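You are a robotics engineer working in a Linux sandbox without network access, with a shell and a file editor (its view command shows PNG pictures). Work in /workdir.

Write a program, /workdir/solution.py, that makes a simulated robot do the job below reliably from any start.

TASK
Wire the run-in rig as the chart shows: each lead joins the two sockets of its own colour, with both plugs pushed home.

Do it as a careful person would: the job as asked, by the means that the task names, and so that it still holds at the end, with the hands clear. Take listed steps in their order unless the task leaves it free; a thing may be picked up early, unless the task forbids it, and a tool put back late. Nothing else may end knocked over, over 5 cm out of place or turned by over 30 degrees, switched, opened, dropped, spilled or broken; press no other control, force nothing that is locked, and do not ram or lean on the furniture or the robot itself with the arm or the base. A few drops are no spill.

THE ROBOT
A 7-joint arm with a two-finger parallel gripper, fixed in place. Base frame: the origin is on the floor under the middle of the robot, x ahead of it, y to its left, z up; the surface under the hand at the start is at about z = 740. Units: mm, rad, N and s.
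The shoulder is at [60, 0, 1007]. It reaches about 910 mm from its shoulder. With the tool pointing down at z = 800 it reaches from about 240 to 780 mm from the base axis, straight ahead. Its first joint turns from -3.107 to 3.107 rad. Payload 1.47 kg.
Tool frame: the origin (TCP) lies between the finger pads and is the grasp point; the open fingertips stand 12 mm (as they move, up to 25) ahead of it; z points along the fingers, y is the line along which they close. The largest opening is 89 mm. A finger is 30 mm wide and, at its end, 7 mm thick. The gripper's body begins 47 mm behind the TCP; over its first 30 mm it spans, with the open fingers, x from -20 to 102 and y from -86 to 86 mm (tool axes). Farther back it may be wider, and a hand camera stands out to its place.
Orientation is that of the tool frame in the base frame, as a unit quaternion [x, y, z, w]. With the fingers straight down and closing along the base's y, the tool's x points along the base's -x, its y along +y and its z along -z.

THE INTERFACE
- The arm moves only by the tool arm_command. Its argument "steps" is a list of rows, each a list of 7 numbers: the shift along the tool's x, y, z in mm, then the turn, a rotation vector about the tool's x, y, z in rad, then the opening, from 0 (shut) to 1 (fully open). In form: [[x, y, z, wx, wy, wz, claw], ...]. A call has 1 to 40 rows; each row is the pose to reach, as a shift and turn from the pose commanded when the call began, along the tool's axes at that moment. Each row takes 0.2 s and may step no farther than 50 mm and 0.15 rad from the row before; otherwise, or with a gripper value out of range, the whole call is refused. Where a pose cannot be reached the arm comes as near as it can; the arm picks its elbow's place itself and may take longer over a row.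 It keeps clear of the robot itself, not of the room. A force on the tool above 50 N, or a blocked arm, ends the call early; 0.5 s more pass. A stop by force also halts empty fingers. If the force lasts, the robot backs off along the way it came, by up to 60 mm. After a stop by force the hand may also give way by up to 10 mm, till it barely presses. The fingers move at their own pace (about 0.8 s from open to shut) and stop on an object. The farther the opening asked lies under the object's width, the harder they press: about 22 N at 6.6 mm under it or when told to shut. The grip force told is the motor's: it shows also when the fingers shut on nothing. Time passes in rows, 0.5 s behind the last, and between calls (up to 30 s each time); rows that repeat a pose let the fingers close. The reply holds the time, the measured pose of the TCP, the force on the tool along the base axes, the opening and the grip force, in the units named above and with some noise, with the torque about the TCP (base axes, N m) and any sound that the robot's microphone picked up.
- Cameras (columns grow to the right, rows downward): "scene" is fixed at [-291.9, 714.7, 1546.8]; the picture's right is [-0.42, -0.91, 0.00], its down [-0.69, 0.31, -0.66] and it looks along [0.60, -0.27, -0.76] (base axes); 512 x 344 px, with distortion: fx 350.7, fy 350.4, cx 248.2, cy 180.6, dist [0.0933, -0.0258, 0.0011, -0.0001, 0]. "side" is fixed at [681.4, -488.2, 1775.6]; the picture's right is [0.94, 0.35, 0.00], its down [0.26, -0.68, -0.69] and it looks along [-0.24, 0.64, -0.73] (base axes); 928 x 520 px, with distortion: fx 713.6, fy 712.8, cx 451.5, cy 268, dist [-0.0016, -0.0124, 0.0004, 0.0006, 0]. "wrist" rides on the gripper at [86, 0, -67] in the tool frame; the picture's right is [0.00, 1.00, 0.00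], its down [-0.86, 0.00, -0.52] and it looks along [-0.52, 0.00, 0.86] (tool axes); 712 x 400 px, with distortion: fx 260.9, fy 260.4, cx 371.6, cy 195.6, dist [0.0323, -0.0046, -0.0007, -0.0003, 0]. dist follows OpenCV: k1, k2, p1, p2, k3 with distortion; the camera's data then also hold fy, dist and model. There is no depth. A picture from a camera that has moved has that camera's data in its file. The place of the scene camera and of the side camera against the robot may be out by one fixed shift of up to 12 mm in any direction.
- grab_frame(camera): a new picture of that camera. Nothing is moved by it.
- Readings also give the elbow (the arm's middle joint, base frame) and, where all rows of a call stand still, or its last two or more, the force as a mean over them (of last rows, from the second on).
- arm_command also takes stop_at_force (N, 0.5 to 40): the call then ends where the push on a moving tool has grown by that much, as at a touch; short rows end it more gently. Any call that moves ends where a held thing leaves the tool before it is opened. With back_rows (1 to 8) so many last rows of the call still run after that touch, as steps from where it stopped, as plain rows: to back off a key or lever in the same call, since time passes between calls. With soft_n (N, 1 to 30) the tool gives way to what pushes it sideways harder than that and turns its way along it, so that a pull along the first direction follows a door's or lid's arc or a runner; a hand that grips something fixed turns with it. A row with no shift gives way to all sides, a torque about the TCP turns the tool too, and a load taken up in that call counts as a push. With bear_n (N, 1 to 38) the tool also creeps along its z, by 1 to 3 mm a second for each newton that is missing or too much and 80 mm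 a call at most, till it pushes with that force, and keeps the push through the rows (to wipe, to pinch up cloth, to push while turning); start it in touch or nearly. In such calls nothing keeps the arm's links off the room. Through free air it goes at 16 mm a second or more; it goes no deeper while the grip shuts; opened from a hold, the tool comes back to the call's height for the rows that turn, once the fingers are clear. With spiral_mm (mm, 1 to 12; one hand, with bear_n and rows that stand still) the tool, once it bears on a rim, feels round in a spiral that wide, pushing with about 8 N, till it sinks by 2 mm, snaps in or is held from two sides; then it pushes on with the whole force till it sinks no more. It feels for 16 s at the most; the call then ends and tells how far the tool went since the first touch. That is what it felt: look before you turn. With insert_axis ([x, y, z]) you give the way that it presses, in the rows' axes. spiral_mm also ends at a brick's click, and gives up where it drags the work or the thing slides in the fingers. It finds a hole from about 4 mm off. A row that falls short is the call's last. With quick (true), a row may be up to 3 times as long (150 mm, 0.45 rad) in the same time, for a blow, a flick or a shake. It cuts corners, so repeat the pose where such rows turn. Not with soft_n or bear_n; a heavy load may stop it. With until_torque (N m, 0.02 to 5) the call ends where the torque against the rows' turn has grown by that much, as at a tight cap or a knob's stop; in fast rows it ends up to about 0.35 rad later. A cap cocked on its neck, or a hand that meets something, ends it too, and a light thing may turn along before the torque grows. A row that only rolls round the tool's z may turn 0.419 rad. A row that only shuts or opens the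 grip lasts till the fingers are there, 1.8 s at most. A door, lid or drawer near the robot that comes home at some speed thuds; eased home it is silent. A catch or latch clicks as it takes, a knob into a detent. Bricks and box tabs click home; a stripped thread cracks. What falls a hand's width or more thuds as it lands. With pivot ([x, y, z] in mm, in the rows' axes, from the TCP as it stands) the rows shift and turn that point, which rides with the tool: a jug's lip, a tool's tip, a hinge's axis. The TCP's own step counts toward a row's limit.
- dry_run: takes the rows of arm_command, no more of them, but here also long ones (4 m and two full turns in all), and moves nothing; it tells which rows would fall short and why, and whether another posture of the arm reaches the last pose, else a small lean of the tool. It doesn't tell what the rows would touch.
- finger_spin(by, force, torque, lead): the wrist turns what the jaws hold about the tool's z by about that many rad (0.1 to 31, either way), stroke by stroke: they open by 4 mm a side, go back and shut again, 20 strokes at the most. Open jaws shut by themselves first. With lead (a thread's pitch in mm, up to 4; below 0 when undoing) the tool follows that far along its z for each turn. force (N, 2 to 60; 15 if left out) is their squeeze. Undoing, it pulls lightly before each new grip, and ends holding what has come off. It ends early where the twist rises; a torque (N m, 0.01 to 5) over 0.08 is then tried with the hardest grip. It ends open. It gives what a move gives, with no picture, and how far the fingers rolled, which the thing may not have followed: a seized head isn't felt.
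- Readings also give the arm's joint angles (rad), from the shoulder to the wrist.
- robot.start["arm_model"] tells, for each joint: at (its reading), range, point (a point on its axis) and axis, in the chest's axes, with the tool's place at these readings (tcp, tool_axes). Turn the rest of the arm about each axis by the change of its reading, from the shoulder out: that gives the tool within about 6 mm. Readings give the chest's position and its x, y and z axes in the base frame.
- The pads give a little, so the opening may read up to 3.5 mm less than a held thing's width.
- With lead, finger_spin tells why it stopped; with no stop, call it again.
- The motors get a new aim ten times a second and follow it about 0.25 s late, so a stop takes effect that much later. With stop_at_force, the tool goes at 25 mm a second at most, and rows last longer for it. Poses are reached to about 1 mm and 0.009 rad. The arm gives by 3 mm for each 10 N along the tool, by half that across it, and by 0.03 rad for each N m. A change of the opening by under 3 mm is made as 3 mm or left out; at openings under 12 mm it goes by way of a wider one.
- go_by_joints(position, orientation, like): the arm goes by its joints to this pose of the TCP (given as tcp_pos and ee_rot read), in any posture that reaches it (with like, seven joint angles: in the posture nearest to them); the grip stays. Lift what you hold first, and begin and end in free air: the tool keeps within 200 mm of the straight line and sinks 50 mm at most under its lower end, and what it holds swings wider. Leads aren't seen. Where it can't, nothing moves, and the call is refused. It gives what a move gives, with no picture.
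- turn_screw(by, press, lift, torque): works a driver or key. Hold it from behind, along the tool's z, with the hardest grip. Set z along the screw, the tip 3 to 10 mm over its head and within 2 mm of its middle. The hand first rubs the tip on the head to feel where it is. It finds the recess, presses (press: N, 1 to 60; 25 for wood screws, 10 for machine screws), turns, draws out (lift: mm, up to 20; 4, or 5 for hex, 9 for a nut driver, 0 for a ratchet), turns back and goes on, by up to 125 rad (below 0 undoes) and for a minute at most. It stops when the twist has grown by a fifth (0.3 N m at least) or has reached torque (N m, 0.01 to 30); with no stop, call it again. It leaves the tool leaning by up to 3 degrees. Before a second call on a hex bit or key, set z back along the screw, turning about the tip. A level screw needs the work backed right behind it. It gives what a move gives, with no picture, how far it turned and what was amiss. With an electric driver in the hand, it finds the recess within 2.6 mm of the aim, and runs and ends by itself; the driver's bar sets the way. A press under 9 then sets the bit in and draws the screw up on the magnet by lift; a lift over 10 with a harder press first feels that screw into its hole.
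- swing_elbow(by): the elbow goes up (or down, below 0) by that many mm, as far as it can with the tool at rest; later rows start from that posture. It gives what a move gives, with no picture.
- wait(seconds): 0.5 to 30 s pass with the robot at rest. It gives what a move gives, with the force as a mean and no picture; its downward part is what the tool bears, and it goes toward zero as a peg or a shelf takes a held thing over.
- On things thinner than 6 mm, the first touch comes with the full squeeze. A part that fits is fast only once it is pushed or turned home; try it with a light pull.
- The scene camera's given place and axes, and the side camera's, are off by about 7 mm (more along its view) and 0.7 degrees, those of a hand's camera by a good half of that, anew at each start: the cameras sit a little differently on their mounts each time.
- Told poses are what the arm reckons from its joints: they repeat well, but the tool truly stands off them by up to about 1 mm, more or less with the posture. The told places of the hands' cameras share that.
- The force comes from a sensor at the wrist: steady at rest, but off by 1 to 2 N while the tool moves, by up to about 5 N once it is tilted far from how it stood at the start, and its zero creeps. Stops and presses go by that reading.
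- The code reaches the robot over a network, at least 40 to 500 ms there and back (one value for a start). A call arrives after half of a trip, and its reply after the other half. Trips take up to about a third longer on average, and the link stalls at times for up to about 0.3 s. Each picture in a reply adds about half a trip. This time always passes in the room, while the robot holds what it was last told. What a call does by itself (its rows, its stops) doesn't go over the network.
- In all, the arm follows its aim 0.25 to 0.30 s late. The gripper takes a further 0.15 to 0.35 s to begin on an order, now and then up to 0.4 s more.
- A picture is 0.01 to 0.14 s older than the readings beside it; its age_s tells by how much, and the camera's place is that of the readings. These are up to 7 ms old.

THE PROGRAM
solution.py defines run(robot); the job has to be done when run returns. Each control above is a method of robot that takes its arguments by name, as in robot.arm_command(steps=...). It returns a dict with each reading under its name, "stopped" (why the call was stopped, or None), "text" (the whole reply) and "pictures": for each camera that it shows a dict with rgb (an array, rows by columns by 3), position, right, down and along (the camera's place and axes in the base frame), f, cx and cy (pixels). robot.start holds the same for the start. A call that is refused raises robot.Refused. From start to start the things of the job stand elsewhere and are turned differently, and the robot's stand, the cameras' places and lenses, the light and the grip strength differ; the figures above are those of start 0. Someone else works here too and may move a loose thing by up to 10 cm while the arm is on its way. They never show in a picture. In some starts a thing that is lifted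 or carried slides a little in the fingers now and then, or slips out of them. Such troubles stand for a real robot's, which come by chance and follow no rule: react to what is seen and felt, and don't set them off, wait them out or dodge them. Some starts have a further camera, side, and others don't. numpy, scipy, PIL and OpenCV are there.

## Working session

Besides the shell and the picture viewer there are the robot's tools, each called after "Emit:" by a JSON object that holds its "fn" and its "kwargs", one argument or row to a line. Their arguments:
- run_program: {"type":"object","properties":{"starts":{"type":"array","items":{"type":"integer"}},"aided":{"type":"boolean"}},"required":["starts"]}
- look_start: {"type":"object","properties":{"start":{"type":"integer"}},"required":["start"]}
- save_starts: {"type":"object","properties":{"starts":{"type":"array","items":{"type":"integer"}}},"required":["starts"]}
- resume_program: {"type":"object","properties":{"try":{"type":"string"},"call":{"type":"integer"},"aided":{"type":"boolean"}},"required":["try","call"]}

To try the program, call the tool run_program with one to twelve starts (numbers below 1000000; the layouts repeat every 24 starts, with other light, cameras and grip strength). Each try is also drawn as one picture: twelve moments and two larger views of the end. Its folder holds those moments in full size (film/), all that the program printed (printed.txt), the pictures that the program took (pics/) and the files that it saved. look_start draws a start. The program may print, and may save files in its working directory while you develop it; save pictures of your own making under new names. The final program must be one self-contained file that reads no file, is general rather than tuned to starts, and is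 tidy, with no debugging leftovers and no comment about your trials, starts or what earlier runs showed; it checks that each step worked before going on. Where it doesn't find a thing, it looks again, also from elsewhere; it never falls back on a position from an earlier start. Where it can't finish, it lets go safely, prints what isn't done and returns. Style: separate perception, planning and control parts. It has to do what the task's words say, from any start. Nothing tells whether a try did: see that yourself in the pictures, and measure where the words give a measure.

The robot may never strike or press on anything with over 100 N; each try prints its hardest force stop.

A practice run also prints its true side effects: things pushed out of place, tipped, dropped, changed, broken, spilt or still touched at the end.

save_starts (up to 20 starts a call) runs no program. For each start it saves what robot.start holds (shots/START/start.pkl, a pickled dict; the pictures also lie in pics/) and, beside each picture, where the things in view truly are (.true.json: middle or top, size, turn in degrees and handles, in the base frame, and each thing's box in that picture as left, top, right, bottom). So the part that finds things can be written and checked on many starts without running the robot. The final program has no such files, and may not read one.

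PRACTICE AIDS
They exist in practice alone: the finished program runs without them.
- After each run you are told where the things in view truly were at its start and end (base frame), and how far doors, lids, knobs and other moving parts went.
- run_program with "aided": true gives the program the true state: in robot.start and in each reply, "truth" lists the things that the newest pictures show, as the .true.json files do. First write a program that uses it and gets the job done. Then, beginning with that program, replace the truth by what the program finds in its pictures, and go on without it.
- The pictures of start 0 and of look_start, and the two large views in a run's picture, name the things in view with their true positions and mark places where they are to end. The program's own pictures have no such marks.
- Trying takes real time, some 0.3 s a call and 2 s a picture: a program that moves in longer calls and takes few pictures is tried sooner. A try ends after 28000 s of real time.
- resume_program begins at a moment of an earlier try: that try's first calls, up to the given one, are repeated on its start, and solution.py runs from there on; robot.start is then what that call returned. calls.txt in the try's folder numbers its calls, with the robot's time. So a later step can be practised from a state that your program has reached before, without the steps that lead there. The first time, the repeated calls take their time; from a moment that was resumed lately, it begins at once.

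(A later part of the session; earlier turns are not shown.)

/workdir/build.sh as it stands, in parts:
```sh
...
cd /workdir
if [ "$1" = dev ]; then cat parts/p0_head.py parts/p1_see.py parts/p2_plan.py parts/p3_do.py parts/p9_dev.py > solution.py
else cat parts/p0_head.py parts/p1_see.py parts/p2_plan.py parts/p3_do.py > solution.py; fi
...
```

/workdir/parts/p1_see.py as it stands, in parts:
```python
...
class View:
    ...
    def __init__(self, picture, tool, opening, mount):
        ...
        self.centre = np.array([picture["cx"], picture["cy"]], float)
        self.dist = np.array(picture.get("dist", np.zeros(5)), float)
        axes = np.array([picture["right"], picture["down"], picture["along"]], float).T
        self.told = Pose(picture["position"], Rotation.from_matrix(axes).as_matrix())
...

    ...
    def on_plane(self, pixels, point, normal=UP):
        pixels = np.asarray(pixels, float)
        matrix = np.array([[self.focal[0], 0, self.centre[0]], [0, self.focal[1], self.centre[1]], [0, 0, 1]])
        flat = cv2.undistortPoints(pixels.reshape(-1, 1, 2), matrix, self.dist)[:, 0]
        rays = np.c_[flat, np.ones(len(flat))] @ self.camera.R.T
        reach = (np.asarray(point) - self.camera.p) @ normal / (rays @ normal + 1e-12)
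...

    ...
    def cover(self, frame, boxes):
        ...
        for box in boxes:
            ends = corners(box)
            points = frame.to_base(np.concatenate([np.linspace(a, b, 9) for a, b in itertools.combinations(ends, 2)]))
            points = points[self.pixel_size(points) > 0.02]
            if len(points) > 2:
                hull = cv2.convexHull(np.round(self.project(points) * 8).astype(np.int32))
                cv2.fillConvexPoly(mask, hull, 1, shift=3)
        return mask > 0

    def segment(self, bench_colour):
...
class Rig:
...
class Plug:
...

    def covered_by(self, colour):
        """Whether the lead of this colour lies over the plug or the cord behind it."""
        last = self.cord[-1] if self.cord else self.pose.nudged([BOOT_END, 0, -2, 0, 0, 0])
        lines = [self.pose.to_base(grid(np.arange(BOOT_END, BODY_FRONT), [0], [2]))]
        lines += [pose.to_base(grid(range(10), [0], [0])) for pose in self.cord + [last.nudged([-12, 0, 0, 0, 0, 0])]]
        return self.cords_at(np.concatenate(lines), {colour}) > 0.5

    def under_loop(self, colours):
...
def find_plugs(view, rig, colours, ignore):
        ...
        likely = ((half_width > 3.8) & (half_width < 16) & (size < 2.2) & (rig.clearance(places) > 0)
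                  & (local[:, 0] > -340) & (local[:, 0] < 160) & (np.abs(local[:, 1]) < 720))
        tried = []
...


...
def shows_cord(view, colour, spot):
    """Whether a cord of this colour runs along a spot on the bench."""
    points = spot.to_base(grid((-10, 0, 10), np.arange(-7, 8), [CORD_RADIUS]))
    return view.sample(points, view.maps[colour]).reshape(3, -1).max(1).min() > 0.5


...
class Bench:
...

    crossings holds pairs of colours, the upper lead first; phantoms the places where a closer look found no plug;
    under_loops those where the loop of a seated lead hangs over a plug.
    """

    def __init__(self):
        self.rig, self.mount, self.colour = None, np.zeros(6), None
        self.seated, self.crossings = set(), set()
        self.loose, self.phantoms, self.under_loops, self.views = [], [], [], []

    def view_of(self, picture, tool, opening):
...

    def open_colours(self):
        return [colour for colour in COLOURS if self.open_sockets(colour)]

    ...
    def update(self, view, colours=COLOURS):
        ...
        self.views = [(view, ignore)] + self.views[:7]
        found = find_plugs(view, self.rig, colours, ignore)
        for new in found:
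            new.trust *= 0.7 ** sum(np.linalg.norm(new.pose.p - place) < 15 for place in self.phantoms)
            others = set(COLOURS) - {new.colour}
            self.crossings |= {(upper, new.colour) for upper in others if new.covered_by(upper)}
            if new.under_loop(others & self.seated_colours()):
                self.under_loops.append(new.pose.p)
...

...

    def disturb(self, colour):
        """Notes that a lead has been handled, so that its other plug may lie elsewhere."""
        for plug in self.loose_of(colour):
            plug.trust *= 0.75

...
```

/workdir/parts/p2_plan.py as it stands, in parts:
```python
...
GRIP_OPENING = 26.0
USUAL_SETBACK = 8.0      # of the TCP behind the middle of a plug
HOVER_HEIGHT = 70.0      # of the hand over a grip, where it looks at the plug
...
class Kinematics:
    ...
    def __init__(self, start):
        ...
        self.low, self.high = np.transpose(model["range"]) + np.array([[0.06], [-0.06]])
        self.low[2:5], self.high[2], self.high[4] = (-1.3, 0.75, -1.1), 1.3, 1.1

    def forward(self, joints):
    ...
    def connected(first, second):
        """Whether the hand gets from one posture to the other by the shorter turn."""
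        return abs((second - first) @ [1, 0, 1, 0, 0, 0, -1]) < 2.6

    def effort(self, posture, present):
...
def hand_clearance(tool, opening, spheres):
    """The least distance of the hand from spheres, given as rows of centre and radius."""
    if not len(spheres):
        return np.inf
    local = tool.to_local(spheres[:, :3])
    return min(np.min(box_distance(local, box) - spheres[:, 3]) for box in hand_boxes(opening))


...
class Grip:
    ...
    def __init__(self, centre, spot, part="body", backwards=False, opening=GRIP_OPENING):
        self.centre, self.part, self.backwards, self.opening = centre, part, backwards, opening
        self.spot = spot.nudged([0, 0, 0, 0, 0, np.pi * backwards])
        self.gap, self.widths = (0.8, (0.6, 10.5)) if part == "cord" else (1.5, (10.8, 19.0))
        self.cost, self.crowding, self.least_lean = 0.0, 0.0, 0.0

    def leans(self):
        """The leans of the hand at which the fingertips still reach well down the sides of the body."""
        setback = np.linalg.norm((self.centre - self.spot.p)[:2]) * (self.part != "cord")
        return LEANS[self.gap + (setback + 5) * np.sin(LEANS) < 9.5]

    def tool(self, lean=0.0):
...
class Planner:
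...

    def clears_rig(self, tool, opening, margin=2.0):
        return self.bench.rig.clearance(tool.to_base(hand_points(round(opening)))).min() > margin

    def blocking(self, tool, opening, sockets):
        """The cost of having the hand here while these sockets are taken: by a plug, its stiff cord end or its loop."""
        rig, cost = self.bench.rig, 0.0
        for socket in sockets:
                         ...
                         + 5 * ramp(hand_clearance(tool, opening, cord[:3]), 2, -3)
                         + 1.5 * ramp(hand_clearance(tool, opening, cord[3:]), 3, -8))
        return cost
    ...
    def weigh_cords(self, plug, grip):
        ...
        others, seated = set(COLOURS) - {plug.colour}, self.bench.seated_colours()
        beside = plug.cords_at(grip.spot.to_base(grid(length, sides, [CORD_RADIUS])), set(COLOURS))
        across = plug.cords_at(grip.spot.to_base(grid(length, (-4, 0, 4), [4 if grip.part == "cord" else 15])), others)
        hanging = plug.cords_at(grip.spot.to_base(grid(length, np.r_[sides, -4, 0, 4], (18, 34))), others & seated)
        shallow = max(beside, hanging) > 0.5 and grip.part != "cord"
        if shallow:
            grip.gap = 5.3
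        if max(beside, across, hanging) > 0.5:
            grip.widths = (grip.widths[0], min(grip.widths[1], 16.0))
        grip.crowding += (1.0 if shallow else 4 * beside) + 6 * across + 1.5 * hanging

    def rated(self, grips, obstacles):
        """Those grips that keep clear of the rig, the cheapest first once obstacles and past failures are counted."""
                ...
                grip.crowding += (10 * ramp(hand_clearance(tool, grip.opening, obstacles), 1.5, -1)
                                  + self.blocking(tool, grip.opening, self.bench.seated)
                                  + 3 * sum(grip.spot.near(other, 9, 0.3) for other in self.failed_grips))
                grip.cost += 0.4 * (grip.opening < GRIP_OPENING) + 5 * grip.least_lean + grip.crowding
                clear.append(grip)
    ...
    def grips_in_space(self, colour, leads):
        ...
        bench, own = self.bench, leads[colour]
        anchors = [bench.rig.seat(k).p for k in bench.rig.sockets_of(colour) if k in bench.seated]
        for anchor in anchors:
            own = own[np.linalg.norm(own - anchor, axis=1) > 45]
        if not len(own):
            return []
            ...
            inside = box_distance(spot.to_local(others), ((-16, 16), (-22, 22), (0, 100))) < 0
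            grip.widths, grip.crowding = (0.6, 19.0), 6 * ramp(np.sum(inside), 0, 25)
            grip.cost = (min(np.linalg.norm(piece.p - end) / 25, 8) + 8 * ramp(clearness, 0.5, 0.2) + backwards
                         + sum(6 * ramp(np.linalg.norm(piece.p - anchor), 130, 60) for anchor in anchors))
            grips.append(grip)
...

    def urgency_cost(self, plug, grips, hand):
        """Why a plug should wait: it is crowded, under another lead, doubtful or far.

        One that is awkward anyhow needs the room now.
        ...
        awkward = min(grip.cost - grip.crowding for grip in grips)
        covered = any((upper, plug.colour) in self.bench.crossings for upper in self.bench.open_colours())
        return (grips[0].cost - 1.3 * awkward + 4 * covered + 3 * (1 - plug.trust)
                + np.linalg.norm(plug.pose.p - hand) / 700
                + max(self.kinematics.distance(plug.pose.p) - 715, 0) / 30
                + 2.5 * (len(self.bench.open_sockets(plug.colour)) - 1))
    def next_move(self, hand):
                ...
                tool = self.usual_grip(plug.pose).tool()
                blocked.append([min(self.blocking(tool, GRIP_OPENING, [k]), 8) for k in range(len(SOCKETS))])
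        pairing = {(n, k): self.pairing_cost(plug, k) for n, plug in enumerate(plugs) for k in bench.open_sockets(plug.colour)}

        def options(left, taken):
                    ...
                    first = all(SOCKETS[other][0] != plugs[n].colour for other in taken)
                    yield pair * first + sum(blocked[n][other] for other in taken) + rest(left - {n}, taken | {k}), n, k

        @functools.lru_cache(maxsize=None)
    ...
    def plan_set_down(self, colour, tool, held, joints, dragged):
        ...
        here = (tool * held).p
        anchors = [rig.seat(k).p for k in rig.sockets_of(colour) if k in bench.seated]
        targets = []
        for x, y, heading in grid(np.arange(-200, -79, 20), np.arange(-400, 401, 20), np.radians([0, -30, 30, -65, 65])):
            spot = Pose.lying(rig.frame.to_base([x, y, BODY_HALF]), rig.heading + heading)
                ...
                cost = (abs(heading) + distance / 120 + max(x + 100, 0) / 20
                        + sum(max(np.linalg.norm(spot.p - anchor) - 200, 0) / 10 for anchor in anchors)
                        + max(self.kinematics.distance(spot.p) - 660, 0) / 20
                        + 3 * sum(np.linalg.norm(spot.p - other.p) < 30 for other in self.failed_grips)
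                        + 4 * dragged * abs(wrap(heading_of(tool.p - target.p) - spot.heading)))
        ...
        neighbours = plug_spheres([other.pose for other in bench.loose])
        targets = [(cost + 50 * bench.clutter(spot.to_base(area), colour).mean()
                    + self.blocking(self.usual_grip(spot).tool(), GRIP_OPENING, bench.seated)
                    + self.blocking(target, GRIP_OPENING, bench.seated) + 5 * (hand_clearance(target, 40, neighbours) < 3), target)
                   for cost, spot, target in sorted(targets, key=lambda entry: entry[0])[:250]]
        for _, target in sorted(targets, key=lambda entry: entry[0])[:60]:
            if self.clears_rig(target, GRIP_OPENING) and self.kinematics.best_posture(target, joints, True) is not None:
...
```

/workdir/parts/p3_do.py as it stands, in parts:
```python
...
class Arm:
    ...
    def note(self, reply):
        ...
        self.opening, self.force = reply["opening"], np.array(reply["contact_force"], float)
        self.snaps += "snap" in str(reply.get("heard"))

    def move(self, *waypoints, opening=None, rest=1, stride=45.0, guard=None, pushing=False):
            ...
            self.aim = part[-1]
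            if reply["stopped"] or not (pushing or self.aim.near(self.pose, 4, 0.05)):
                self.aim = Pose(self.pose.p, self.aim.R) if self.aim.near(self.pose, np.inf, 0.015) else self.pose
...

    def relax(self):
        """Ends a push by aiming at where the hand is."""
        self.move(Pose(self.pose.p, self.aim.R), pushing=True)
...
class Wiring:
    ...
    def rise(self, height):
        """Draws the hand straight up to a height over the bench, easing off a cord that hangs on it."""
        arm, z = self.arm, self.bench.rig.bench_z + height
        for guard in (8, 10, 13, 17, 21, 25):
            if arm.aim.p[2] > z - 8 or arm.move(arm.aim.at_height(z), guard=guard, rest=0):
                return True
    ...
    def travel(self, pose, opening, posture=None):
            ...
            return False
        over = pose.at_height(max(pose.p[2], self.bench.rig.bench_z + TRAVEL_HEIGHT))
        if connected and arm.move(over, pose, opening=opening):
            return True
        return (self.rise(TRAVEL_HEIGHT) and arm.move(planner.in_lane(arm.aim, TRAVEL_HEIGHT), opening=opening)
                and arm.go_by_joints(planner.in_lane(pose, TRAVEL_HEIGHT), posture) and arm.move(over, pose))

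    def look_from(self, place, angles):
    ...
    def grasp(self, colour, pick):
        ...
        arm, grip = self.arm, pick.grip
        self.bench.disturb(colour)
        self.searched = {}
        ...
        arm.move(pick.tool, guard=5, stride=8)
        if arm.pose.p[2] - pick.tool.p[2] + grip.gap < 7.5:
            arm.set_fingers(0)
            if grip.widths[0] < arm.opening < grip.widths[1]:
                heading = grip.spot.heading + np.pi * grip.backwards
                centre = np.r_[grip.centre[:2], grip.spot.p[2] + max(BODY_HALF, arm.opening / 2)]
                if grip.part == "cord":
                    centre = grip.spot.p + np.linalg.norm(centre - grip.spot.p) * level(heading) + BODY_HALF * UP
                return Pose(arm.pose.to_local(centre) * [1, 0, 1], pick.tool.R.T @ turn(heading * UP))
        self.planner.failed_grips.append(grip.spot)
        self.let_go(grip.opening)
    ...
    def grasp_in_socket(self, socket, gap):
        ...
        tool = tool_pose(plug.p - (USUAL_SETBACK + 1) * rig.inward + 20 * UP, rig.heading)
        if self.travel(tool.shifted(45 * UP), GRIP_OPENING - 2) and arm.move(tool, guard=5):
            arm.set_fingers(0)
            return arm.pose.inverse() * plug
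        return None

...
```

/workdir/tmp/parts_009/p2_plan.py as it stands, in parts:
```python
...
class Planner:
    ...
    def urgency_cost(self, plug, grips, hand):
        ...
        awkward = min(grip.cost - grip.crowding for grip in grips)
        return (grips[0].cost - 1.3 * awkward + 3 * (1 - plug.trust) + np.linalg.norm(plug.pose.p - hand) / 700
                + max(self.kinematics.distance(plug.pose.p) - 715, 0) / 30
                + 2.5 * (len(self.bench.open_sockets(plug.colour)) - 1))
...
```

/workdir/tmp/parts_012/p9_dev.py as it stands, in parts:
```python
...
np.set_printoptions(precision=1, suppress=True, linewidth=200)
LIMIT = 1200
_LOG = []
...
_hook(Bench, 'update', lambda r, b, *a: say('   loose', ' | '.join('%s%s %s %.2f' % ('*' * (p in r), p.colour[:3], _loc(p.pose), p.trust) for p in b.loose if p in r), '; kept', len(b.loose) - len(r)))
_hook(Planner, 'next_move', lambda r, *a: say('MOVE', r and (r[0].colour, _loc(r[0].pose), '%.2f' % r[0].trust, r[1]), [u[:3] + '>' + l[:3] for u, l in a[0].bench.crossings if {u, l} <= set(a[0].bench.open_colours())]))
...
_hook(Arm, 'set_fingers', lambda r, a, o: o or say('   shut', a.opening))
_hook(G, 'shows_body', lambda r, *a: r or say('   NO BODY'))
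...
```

```bash
cd /workdir && cp -r parts tmp/parts_015 && python3 - <<'E'
import re
def sub(path, old, new, n=1):
    s=open(path).read(); assert s.count(old)==n, (path, old[:70], s.count(old)); open(path,'w').write(s.replace(old,new))
P='parts/p1_see.py'
sub(P,'''        self.dist = np.array(picture.get("dist", np.zeros(5)), float)
''','''        self.matrix = np.r_[np.c_[np.diag(self.focal), self.centre], [UP]]
        self.dist = np.array(picture.get("dist", np.zeros(5)), float)
        pixels = np.indices(self.shape, np.float32)[::-1].reshape(2, -1, 1).transpose(1, 2, 0).copy()
        self.undistorted = cv2.undistortPoints(pixels, self.matrix, self.dist, P=self.matrix).reshape(*self.shape, 2)
''')
sub(P,'''        matrix = np.array([[self.focal[0], 0, self.centre[0]], [0, self.focal[1], self.centre[1]], [0, 0, 1]])
        flat = cv2.undistortPoints(pixels.reshape(-1, 1, 2), matrix, self.dist)[:, 0]
''','''        flat = cv2.undistortPoints(pixels.reshape(-1, 1, 2), self.matrix, self.dist)[:, 0]
''')
sub(P,'''            ends = corners(box)
            points = frame.to_base(np.concatenate([np.linspace(a, b, 9) for a, b in itertools.combinations(ends, 2)]))
            points = points[self.pixel_size(points) > 0.02]
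            if len(points) > 2:
                hull = cv2.convexHull(np.round(self.project(points) * 8).astype(np.int32))
                cv2.fillConvexPoly(mask, hull, 1, shift=3)
        return mask > 0
''','''            lines = [np.linspace(a, b, 17) for a, b in itertools.combinations(corners(box), 2)]
            local = self.camera.to_local(frame.to_base(np.concatenate(lines)))
            local = local[local[:, 2] > 8]
            if len(local) > 2:
                pixels = local[:, :2] / local[:, 2:] * self.focal + self.centre
                cv2.fillConvexPoly(mask, cv2.convexHull(np.round(8 * pixels).astype(np.int32)), 1, shift=3)
        return cv2.remap(mask, self.undistorted, None, cv2.INTER_NEAREST, borderMode=cv2.BORDER_REPLICATE) > 0
''')
sub(P,'''    def covered_by(self, colour):
        """Whether the lead of this colour lies over the plug or the cord behind it."""
        last = self.cord[-1] if self.cord else self.pose.nudged([BOOT_END, 0, -2, 0, 0, 0])
        lines = [self.pose.to_base(grid(np.arange(BOOT_END, BODY_FRONT), [0], [2]))]
        lines += [pose.to_base(grid(range(10), [0], [0])) for pose in self.cord + [last.nudged([-12, 0, 0, 0, 0, 0])]]
        return self.cords_at(np.concatenate(lines), {colour}) > 0.5
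''','''    def covered_by(self, colour):
        """The places where the lead of this colour lies over the plug or the cord behind it."""
        boot = self.pose.nudged([BOOT_END, 0, -2, 0, 0, 0])
        lines = [self.pose.to_base(grid(np.arange(BOOT_END, BODY_FRONT), [0], [2]))]
        lines += [pose.to_base(grid(np.arange(-13, 1), [0], [0])) for pose in [boot] + self.cord]
        return [line.mean(0) for line in lines if self.cords_at(line, {colour}) > 0.5]
''')
sub(P,"(np.abs(local[:, 1]) < 720))","(np.abs(local[:, 1]) < 620))")
sub(P,'''    """Whether a cord of this colour runs along a spot on the bench."""
    points = spot.to_base(grid((-10, 0, 10), np.arange(-7, 8), [CORD_RADIUS]))
    return view.sample(points, view.maps[colour]).reshape(3, -1).max(1).min() > 0.5
''','''    """Whether a narrow cord of this colour runs along a spot on the bench."""
    points = spot.to_base(grid((-10, 0, 10), np.arange(-7, 8), [CORD_RADIUS]))
    widths = np.sum(view.sample(points, view.maps[colour]).reshape(3, -1) > 0.5, 1)
    return widths.min() > 0 and np.median(widths) < 12
''')
sub(P,'''    crossings holds pairs of colours, the upper lead first; phantoms the places where a closer look found no plug;
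    under_loops those where the loop of a seated lead hangs over a plug.
''','''    crossings holds the upper lead's colour, the lower one's and the place; phantoms the places where a closer look
    found no plug; under_loops those where the loop of a seated lead hangs over a plug.
''')
sub(P,'''        self.seated, self.crossings = set(), set()
        self.loose, self.phantoms, self.under_loops, self.views = [], [], [], []
''','''        self.seated, self.loose, self.views = set(), [], []
        self.crossings, self.phantoms, self.under_loops = [], [], []
''')
sub(P,'''    def open_colours(self):
''','''    def anchors(self, colour):
        """Where the cord of a lead leaves its seated plugs."""
        return [self.rig.seat(k).to_base([BOOT_END, 0, 0]) for k in self.seated if SOCKETS[k][0] == colour]

    def open_colours(self):
''')
sub(P,'''        found = find_plugs(view, self.rig, colours, ignore)
''','''        found = [plug for plug in find_plugs(view, self.rig, colours, ignore)
                 if all(np.linalg.norm(plug.pose.p - anchor) < CORD_LENGTH + 50 for anchor in self.anchors(plug.colour))]
''')
sub(P,'''            self.crossings |= {(upper, new.colour) for upper in others if new.covered_by(upper)}
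''','''            self.crossings += [(upper, new.colour, place) for upper in others for place in new.covered_by(upper)]
''')
sub(P,'''    def disturb(self, colour):
        """Notes that a lead has been handled, so that its other plug may lie elsewhere."""
''','''    def disturb(self, colour, place):
        """Notes that a lead is taken up at a place: it leaves the crossings near by, and its other plug may shift."""
        self.crossings = [(upper, lower, other) for upper, lower, other in self.crossings
                          if colour not in (upper, lower) or np.linalg.norm(other - place) > 120]
''')

P='parts/p2_plan.py'
sub(P,'''        self.low[2:5], self.high[2], self.high[4] = (-1.3, 0.75, -1.1), 1.3, 1.1
''','''        self.low[[0, 2, 3, 4]], self.high[[0, 2, 4]] = (-1.95, -1.3, 0.75, -1.1), (1.95, 1.3, 1.1)
''')
sub(P,'''        """Whether the hand gets from one posture to the other by the shorter turn."""
        return abs((second - first) @ [1, 0, 1, 0, 0, 0, -1]) < 2.6
''','''        """Whether the hand gets from one posture to the other by the shorter turn, with the elbow not swung round."""
        return abs((second - first) @ [1, 0, 1, 0, 0, 0, -1]) < 2.6 and abs(first[2]) < 1.6
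''')
sub(P,'''    """The least distance of the hand from spheres, given as rows of centre and radius."""
    if not len(spheres):
        return np.inf
    local = tool.to_local(spheres[:, :3])
    return min(np.min(box_distance(local, box) - spheres[:, 3]) for box in hand_boxes(opening))
''','''    """The least distance of the hand, with the slot between its fingers, from rows of centre and radius."""
    if not len(spheres):
        return np.inf
    local, half = tool.to_local(spheres[:, :3]), opening / 2 + 7
    slot = ((-15, 15), (-half, half), (-50, finger_reach(opening)))
    return min(np.min(box_distance(local, box) - spheres[:, 3]) for box in hand_boxes(opening) + [slot])
''')
sub(P,'''    def clears_rig(self, tool, opening, margin=2.0):
''','''    def overhead(self, pose):
        """The pose raised to the height for travel, at a distance from the shoulder that suits the arm."""
        outward, distance = unit((pose.p - self.kinematics.shoulder) * [1, 1, 0]), self.kinematics.distance(pose.p)
        height = max(pose.p[2], self.bench.rig.bench_z + TRAVEL_HEIGHT)
        return pose.shifted((np.clip(distance, 450, 660) - distance) * outward).at_height(height)

    def clears_rig(self, tool, opening, margin=2.0):
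''')
sub(P,'''    def blocking(self, tool, opening, sockets):
        """The cost of having the hand here while these sockets are taken: by a plug, its stiff cord end or its loop."""
''','''    def blocking(self, tool, opening, sockets, loop_cost=4.0):
        """The cost of having the hand here while these sockets are taken: by a plug, its stiff cord end or its loop."""
''')
sub(P,"+ 1.5 * ramp(hand_clearance(tool, opening, cord[3:]), 3, -8))","+ loop_cost * ramp(hand_clearance(tool, opening, cord[3:]), 3, -12))")
sub(P,'''        beside = plug.cords_at(grip.spot.to_base(grid(length, sides, [CORD_RADIUS])), set(COLOURS))
''','''        strips = grip.spot.to_base(grid(length, sides, [CORD_RADIUS]))
        beside, foreign = plug.cords_at(strips, set(COLOURS)), plug.cords_at(strips, others)
''')
sub(P,'''        if shallow:
            grip.gap = 5.3
        if max(beside, across, hanging) > 0.5:
            grip.widths = (grip.widths[0], min(grip.widths[1], 16.0))
        grip.crowding += (1.0 if shallow else 4 * beside) + 6 * across + 1.5 * hanging
''','''        if shallow:
            grip.gap = 5.3
            grip.crowding += 1 + 0.3 * max(grip.setback - USUAL_SETBACK, 0)
        if max(foreign, across, hanging) > 0.5:
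            grip.widths = (grip.widths[0], min(grip.widths[1], 16.0))
        grip.crowding += 4 * beside * (not shallow) + 6 * across + 1.5 * hanging
''')
sub(P,'''        self.spot = spot.nudged([0, 0, 0, 0, 0, np.pi * backwards])
''','''        self.spot, self.setback = spot.nudged([0, 0, 0, 0, 0, np.pi * backwards]), np.linalg.norm((centre - spot.p)[:2])
''')
sub(P,'''        setback = np.linalg.norm((self.centre - self.spot.p)[:2]) * (self.part != "cord")
        return LEANS[self.gap + (setback + 5) * np.sin(LEANS) < 9.5]
''','''        return LEANS[self.gap + (self.setback * (self.part != "cord") + 5) * np.sin(LEANS) < 9.5]
''')
sub(P,'''                                  + self.blocking(tool, grip.opening, self.bench.seated)
                                  + 3 * sum(grip.spot.near(other, 9, 0.3) for other in self.failed_grips))
''','''                                  + self.blocking(tool, grip.opening, self.bench.seated, 1.5)
                                  + sum(2 * grip.spot.near(other, 9, 0.3) + 1.5 * grip.spot.near(other, 25, np.inf)
                                        for other in self.failed_grips))
''')
sub(P,'''        anchors = [bench.rig.seat(k).p for k in bench.rig.sockets_of(colour) if k in bench.seated]
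        for anchor in anchors:
            own = own[np.linalg.norm(own - anchor, axis=1) > 45]
''','''        anchors = bench.anchors(colour)
        for anchor in anchors:
            own = own[np.linalg.norm(own - anchor - 30 * bench.rig.inward, axis=1) > 45]
''')
sub(P,"np.linalg.norm(piece.p - anchor), 130, 60)","np.linalg.norm(piece.p - anchor), 105, 35)")
sub(P,'''    def urgency_cost(self, plug, grips, hand):
        """Why a plug should wait: it is crowded, under another lead, doubtful or far.
''','''    def lifting_cost(self, plug, other):
        """The cost of taking a plug up while another lies loose on a lead that crosses over its own."""
        return max((ramp(np.linalg.norm(plug.pose.p - place), 200, 60)
                    * (1 + 7 * ramp(np.linalg.norm(other.pose.p - place), 150, 30))
                    for upper, lower, place in self.bench.crossings if (upper, lower) == (other.colour, plug.colour)),
                   default=0.0)

    def urgency_cost(self, plug, grips, hand):
        """Why a plug should wait: it is crowded, doubtful or far.
''')
sub(P,'''        covered = any((upper, plug.colour) in self.bench.crossings for upper in self.bench.open_colours())
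        return (grips[0].cost - 1.3 * awkward + 4 * covered + 3 * (1 - plug.trust)
                + np.linalg.norm(plug.pose.p - hand) / 700
''','''        return (grips[0].cost - 1.3 * awkward + 3 * (1 - plug.trust) + np.linalg.norm(plug.pose.p - hand) / 700
''')
sub(P,'''                blocked.append([min(self.blocking(tool, GRIP_OPENING, [k]), 8) for k in range(len(SOCKETS))])
''','''                blocked.append([min(self.blocking(tool, GRIP_OPENING, [k]), 10) for k in range(len(SOCKETS))])
        under = [[self.lifting_cost(plug, other) for other in plugs] for plug in plugs]
''')
sub(P,'''                    yield pair * first + sum(blocked[n][other] for other in taken) + rest(left - {n}, taken | {k}), n, k
''','''                    cost = pair * first + sum(blocked[n][other] for other in taken) + sum(under[n][m] for m in left)
                    yield cost + rest(left - {n}, taken | {k}), n, k
''')
sub(P,'''        anchors = [rig.seat(k).p for k in rig.sockets_of(colour) if k in bench.seated]
        targets = []
''','''        anchors = bench.anchors(colour)
        tether = 0.85 * (CORD_LENGTH - BOOT_END - np.linalg.norm((here - tool.p)[:2])) if dragged else 185
        targets = []
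''')
sub(P,'''                        + sum(max(np.linalg.norm(spot.p - anchor) - 200, 0) / 10 for anchor in anchors)
                        + max(self.kinematics.distance(spot.p) - 660, 0) / 20
''','''                        + sum(max(np.linalg.norm(target.p - anchor) - tether, 0) / 6 for anchor in anchors)
                        + max(self.kinematics.distance(spot.p) - 660, 0) / 20
                        + max(430 - self.kinematics.distance(target.p), 0) / 40
''')
sub(P,'''        targets = [(cost + 50 * bench.clutter(spot.to_base(area), colour).mean()
                    + self.blocking(self.usual_grip(spot).tool(), GRIP_OPENING, bench.seated)
                    + self.blocking(target, GRIP_OPENING, bench.seated) + 5 * (hand_clearance(target, 40, neighbours) < 3), target)
                   for cost, spot, target in sorted(targets, key=lambda entry: entry[0])[:250]]
''','''
        def crowding(spot, target):
            hands = [self.usual_grip(spot).tool(), target] + [tool.nudged(tool.step_to(target) / 2)] * dragged
            return (50 * bench.clutter(spot.to_base(area), colour).mean() + 5 * (hand_clearance(target, 40, neighbours) < 3)
                    + sum(self.blocking(hand, GRIP_OPENING, bench.seated) for hand in hands))

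        targets = [(cost + crowding(spot, target), target)
                   for cost, spot, target in sorted(targets, key=lambda entry: entry[0])[:300]]
''')

P='parts/p3_do.py'
sub(P,'''        self.snaps += "snap" in str(reply.get("heard"))
''','''        self.stopped = bool(reply.get("stopped"))
        self.snaps += "snap" in str(reply.get("heard"))
''')
sub(P,'if reply["stopped"] or not (pushing','if self.stopped or not (pushing')
sub(P,'''    def relax(self):
''','''    def grip(self, least, most):
        """Shuts the fingers in small steps, so that nothing is wedged; True if they hold a width in this range."""
        force = self.force
        for opening in np.arange(19, max(least - 3.5, 5), -3.3):
            if not self.move(self.aim, opening=opening, rest=0, pushing=True) or np.linalg.norm(self.force - force) > 8:
                return False
        if least < self.opening < most + 1.5:
            self.set_fingers(0)
        return self.claw == 0 and least < self.opening < most

    def relax(self):
''')
sub(P,'''        """Draws the hand straight up to a height over the bench, easing off a cord that hangs on it."""
''','''        """Draws the hand straight up to a height or to the end of its reach; False if a cord keeps it down."""
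''')
sub(P,"arm.move(arm.aim.at_height(z), guard=guard, rest=0):","arm.move(arm.aim.at_height(z), guard=guard, rest=0) or not arm.stopped:")
sub(P,'''        over = pose.at_height(max(pose.p[2], self.bench.rig.bench_z + TRAVEL_HEIGHT))
        if connected and arm.move(over, pose, opening=opening):
            return True
        return (self.rise(TRAVEL_HEIGHT) and arm.move(planner.in_lane(arm.aim, TRAVEL_HEIGHT), opening=opening)
                and arm.go_by_joints(planner.in_lane(pose, TRAVEL_HEIGHT), posture) and arm.move(over, pose))
''','''        over = planner.overhead(pose)
        if not (connected and arm.move(over, opening=opening) and self.kinematics.connected(arm.joints, posture)):
            arm.move(planner.in_lane(planner.overhead(arm.aim), TRAVEL_HEIGHT), opening=opening)
            if not (arm.go_by_joints(planner.in_lane(over, TRAVEL_HEIGHT), posture) and arm.move(over)):
                return False
        return arm.move(pose)
''')
sub(P,"self.bench.disturb(colour)","self.bench.disturb(colour, grip.spot.p)")
sub(P,'''        if arm.pose.p[2] - pick.tool.p[2] + grip.gap < 7.5:
            arm.set_fingers(0)
            if grip.widths[0] < arm.opening < grip.widths[1]:
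                heading = grip.spot.heading + np.pi * grip.backwards
                centre = np.r_[grip.centre[:2], grip.spot.p[2] + max(BODY_HALF, arm.opening / 2)]
                if grip.part == "cord":
                    centre = grip.spot.p + np.linalg.norm(centre - grip.spot.p) * level(heading) + BODY_HALF * UP
                return Pose(arm.pose.to_local(centre) * [1, 0, 1], pick.tool.R.T @ turn(heading * UP))
''','''        if arm.pose.p[2] - pick.tool.p[2] + grip.gap < 7.5 and arm.grip(*grip.widths):
            heading = grip.spot.heading + np.pi * grip.backwards
            centre = np.r_[grip.centre[:2], grip.spot.p[2] + max(BODY_HALF, arm.opening / 2)]
            if grip.part == "cord":
                centre = grip.spot.p + grip.setback * level(heading) + BODY_HALF * UP
            return Pose(arm.pose.to_local(centre) * [1, 0, 1], pick.tool.R.T @ turn(heading * UP))
''')
sub(P,'''        if self.travel(tool.shifted(45 * UP), GRIP_OPENING - 2) and arm.move(tool, guard=5):
            arm.set_fingers(0)
            return arm.pose.inverse() * plug
''','''        if self.travel(tool.shifted(45 * UP), GRIP_OPENING - 2) and arm.move(tool, guard=5) and arm.grip(*BODY_WIDTHS):
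            return arm.pose.inverse() * plug
''')
P='parts/p2_plan.py'
sub(P,'''(0.8, (0.6, 10.5)) if part == "cord" else (1.5, (10.8, 19.0))''','''(0.8, CORD_WIDTHS) if part == "cord" else (1.5, BODY_WIDTHS)''')
sub(P,'''USUAL_SETBACK = 8.0 ''','''BODY_WIDTHS, CORD_WIDTHS = (10.8, 19.0), (0.6, 10.5)     # that the shut fingers may read
USUAL_SETBACK = 8.0 ''')
sub(P,"grip.widths, grip.crowding = (0.6, 19.0),","grip.widths, grip.crowding = (CORD_WIDTHS[0], BODY_WIDTHS[1]),")
P='parts/p9_dev.py'
sub(P,"LIMIT = 1200","LIMIT = 2000")
sub(P,"[u[:3] + '>' + l[:3] for u, l in a[0].bench.crossings if {u, l} <= set(a[0].bench.open_colours())]","sorted({u[:3] + '>' + l[:3] for u, l, _ in a[0].bench.crossings if {u, l} <= set(a[0].bench.open_colours())})")
sub(P,"_hook(Arm, 'set_fingers', lambda r, a, o: o or say('   shut', a.opening))","_hook(Arm, 'grip', lambda r, a, *o: say('   shut', a.opening, r, 'force', _LOG[-1][2]['grasp_force']))")
E
./build.sh dev; python3 t_miss.py; cat t_plan.py | head -40; ls shots
```

```text
1799 solution.py
29 [-29.26 154.     7.01] 23.75340972555365 0.9455648309914744
29 [-29.26 153.99   7.01] 23.753031829407593 0.9455648309914744
35 [-28.79 153.94   7.15] 23.655435287131564 0.8061833827868264
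35 [-28.78 153.94   7.14] 23.65719919053092 0.8061833827868264
43 [-29.17 153.24   6.91] 26.77675885113594 0.8404749700583392
43 [-29.03 153.02   6.82] 26.403588865211862 0.8332399386406582
import pickle,time
exec(open('solution.py').read())
class W: pass
for s in (0,4,7):
    st=pickle.load(open(f'shots/{s}/start.pkl','rb')); K=Kinematics(st)
    H,M=pickle.load(open(f'tmp/cal{s}.pkl','rb')); B=Bench(); B.rig=Rig(H); B.mount=M; _W[0]=W; W.bench=B; P=Planner(K,B)
    q=np.array(st['joint angles']); print(K.forward(q).p, st['tcp_pos'])
    for i in (0,1,2,9):
        d=pickle.load(open(f'runs/004_start{s}/v{i:02d}.pkl','rb')); m=d['move']
        v=B.view_of(d['pic'],Pose(m['tcp_pos'],Rotation.from_quat(m['ee_rot']).as_matrix()),m['opening'])
        if B.colour is None: B.colour=bench_colour_in(v,B.rig); v.segment(B.colour)
        B.update(v)
    for stn in ():
        t=time.time(); p=P.station(*stn,q); print(stn,[np.round(x[[2,6]],2) for x in K.postures(p)],P.clears_rig(p,88.8),round(time.time()-t,2))
    hand=np.array(st['tcp_pos'])
    while True:
        t=time.time(); mv=P.next_move(hand); t1=time.time()
        if mv is None: break
        pk=P.plan_pick(*mv,q); print('      %.1f %.1f'%(t1-t,time.time()-t1))
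        B.forget(mv[0]); B.seated.add(mv[1]); hand=B.rig.holes[mv[1]]
        if pk: q=pk.posture
0
1
10
11
2
3
4
5
6
7
8
9
```

```bash
cd /workdir && nproc && cat > t_order.py <<'E'
from rp import *
import time
from multiprocessing import Pool
def one(name):
    r=Run(name).cal(); b=r.b; out=[name]
    for k in range(1,7 if name>='013' else 6): b.update(r.view(k))
    K=Kinematics(r.log[0][2]); P=Planner(K,b); hand=b.rig.holes[9]
    out.append(' cross '+str(sorted({u[:3]+'>'+l[:3] for u,l,_ in b.crossings})))
    while True:
        t=time.time(); mv=P.next_move(hand)
        if mv is None: break
        p,k=mv; g=P.grips_for(p)[0]
        out.append('  %s(%d,%d)>%d %s g%.1f b%.1f u%.1f p%.1f [%.1fs]'%(p.colour[:3],*b.rig.frame.to_local(p.pose.p)[:2],k,g.part,g.cost,P.blocking(P.usual_grip(p.pose).tool(),26,b.seated),sum(P.lifting_cost(p,o) for o in b.loose),P.pairing_cost(p,k),time.time()-t))
        b.forget(p); b.seated.add(k); b.disturb(p.colour,p.pose.p); hand=b.rig.holes[k]
    return '\n'.join(out)
if __name__=='__main__':
    for o in Pool(4).map(one,sys.argv[1:]): print(o)
E
time python3 t_order.py 015_start73 015_start76 015_start77 015_start79 015_start80 015_start82
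```

```text
2
015_start73
 cross ['gre>yel', 'red>bla']
  gre(-166,-100)>8 body g0.0 b0.0 u0.0 p0.0 [2.9s]
  yel(-98,-21)>7 body g0.0 b0.0 u0.0 p0.0 [3.8s]
  yel(-48,82)>4 body g0.0 b0.0 u0.0 p0.0 [3.5s]
  blu(-16,-295)>6 body g1.9 b0.0 u0.0 p0.3 [3.7s]
  blu(-77,-394)>9 body g0.0 b0.0 u0.0 p0.0 [3.0s]
  bla(-85,131)>3 body g1.0 b0.0 u3.0 p0.0 [1.8s]
  red(-127,188)>2 body g0.0 b0.0 u0.0 p0.0 [2.6s]
  bla(-106,245)>1 body g0.0 b0.0 u0.0 p0.0 [1.4s]
  red(-197,287)>0 body g0.0 b0.0 u0.0 p0.0 [1.3s]
  gre(-179,15)>5 body g4.6 b0.0 u0.0 p0.0 [1.3s]
015_start76
 cross ['red>bla']
  bla(-29,153)>3 body g0.5 b0.0 u4.5 p0.0 [4.1s]
  yel(-36,-9)>4 body g1.8 b0.0 u0.0 p0.0 [3.2s]
  red(-145,203)>2 body g2.5 b0.0 u0.0 p0.0 [2.2s]
  bla(-76,258)>1 body g0.0 b0.0 u0.0 p0.0 [2.5s]
  red(-120,321)>0 body g0.0 b0.0 u0.0 p0.0 [2.6s]
  gre(-149,-98)>5 body g2.8 b4.0 u0.0 p0.0 [2.1s]
  gre(-111,-208)>8 body g0.5 b0.0 u0.0 p0.0 [2.2s]
  yel(-1,-121)>7 body g5.7 b0.0 u0.0 p0.0 [1.9s]
  blu(24,-316)>6 body g2.5 b0.0 u0.0 p0.5 [2.0s]
  blu(-19,-424)>9 body g1.4 b0.0 u0.0 p0.0 [1.0s]
015_start77
 cross ['red>bla', 'yel>bla', 'yel>gre']
  gre(-65,-163)>8 body g0.0 b0.0 u2.5 p0.0 [5.5s]
  red(-162,204)>2 body g0.0 b0.0 u0.0 p0.0 [3.4s]
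  red(-183,318)>0 body g0.9 b0.0 u0.0 p0.0 [3.8s]
  bla(-59,181)>3 body g0.0 b0.0 u1.5 p0.0 [3.5s]
  bla(-60,297)>1 body g0.0 b0.0 u1.4 p0.0 [2.4s]
  yel(-114,-120)>7 body g1.5 b4.0 u0.0 p0.0 [1.9s]
  gre(-53,-47)>5 body g0.0 b0.0 u0.0 p0.0 [2.8s]
  yel(-98,-6)>4 body g0.0 b0.0 u0.0 p0.0 [2.6s]
  blu(-76,-280)>6 body g0.0 b0.0 u0.0 p0.2 [2.0s]
  blu(-32,-387)>9 body g0.0 b0.0 u0.0 p0.0 [1.1s]
015_start79
 cross ['yel>bla']
  gre(-67,-194)>8 body g0.0 b0.0 u0.0 p0.0 [3.9s]
  yel(-55,-23)>7 body g0.0 b0.0 u0.0 p0.0 [3.9s]
  gre(-64,-78)>5 body g0.0 b0.0 u0.0 p0.0 [4.0s]
  yel(-63,91)>4 body g0.0 b0.0 u0.0 p0.0 [2.7s]
  blu(-68,-257)>6 body g0.0 b0.0 u0.0 p0.0 [2.8s]
  blu(-26,-365)>9 body g0.0 b0.0 u0.0 p0.0 [2.1s]
  red(-131,301)>0 body g0.0 b0.0 u0.0 p0.0 [2.2s]
  bla(-150,126)>1 body g2.5 b0.0 u0.0 p0.0 [1.9s]
  bla(-79,34)>3 body g0.8 b2.8 u0.0 p0.0 [1.5s]
015_start80
 cross ['gre>yel']
  blu(-41,-267)>9 body g0.0 b0.0 u0.0 p0.0 [2.1s]
  gre(-105,-94)>8 body g0.0 b0.0 u0.0 p0.0 [1.9s]
  blu(-80,-158)>6 body g0.6 b1.5 u0.0 p0.0 [1.2s]
  yel(-104,-47)>7 body g0.2 b0.5 u0.5 p0.0 [0.8s]
  gre(-115,19)>5 body g2.5 b0.0 u0.0 p0.0 [0.8s]
  yel(-135,65)>4 body g2.5 b0.0 u0.0 p0.0 [1.0s]
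  bla(-129,115)>3 body g0.0 b0.0 u0.0 p0.0 [0.5s]
  bla(-112,229)>1 body g0.0 b0.0 u0.0 p0.0 [0.6s]
  red(-100,316)>2 body g0.0 b0.0 u0.0 p0.3 [0.5s]
  red(-89,431)>0 body g0.0 b0.0 u0.0 p0.0 [0.3s]
015_start82
 cross []
  blu(-36,-194)>9 body g0.5 b0.0 u0.0 p3.0 [1.7s]
  yel(-42,-46)>7 body g0.0 b0.0 u0.0 p0.0 [1.3s]
  gre(-63,-7)>5 body g0.0 b0.0 u0.0 p0.0 [1.3s]
  yel(-33,68)>4 body g0.0 b0.0 u0.0 p0.0 [1.1s]
  bla(-112,135)>3 body g0.0 b0.0 u0.0 p0.0 [1.4s]
  bla(-67,241)>1 body g0.0 b0.0 u0.0 p0.0 [1.0s]
  red(19,347)>2 body g2.8 b0.0 u0.0 p0.5 [1.2s]
  red(40,461)>0 body g0.0 b0.0 u0.0 p0.0 [1.0s]
  gre(-76,-122)>8 body g2.7 b1.0 u0.0 p0.0 [0.9s]
  blu(-101,-290)>6 body g0.0 b0.0 u0.0 p0.0 [0.7s]
real	2m52.669s
user	5m33.771s
sys	0m1.932s
```

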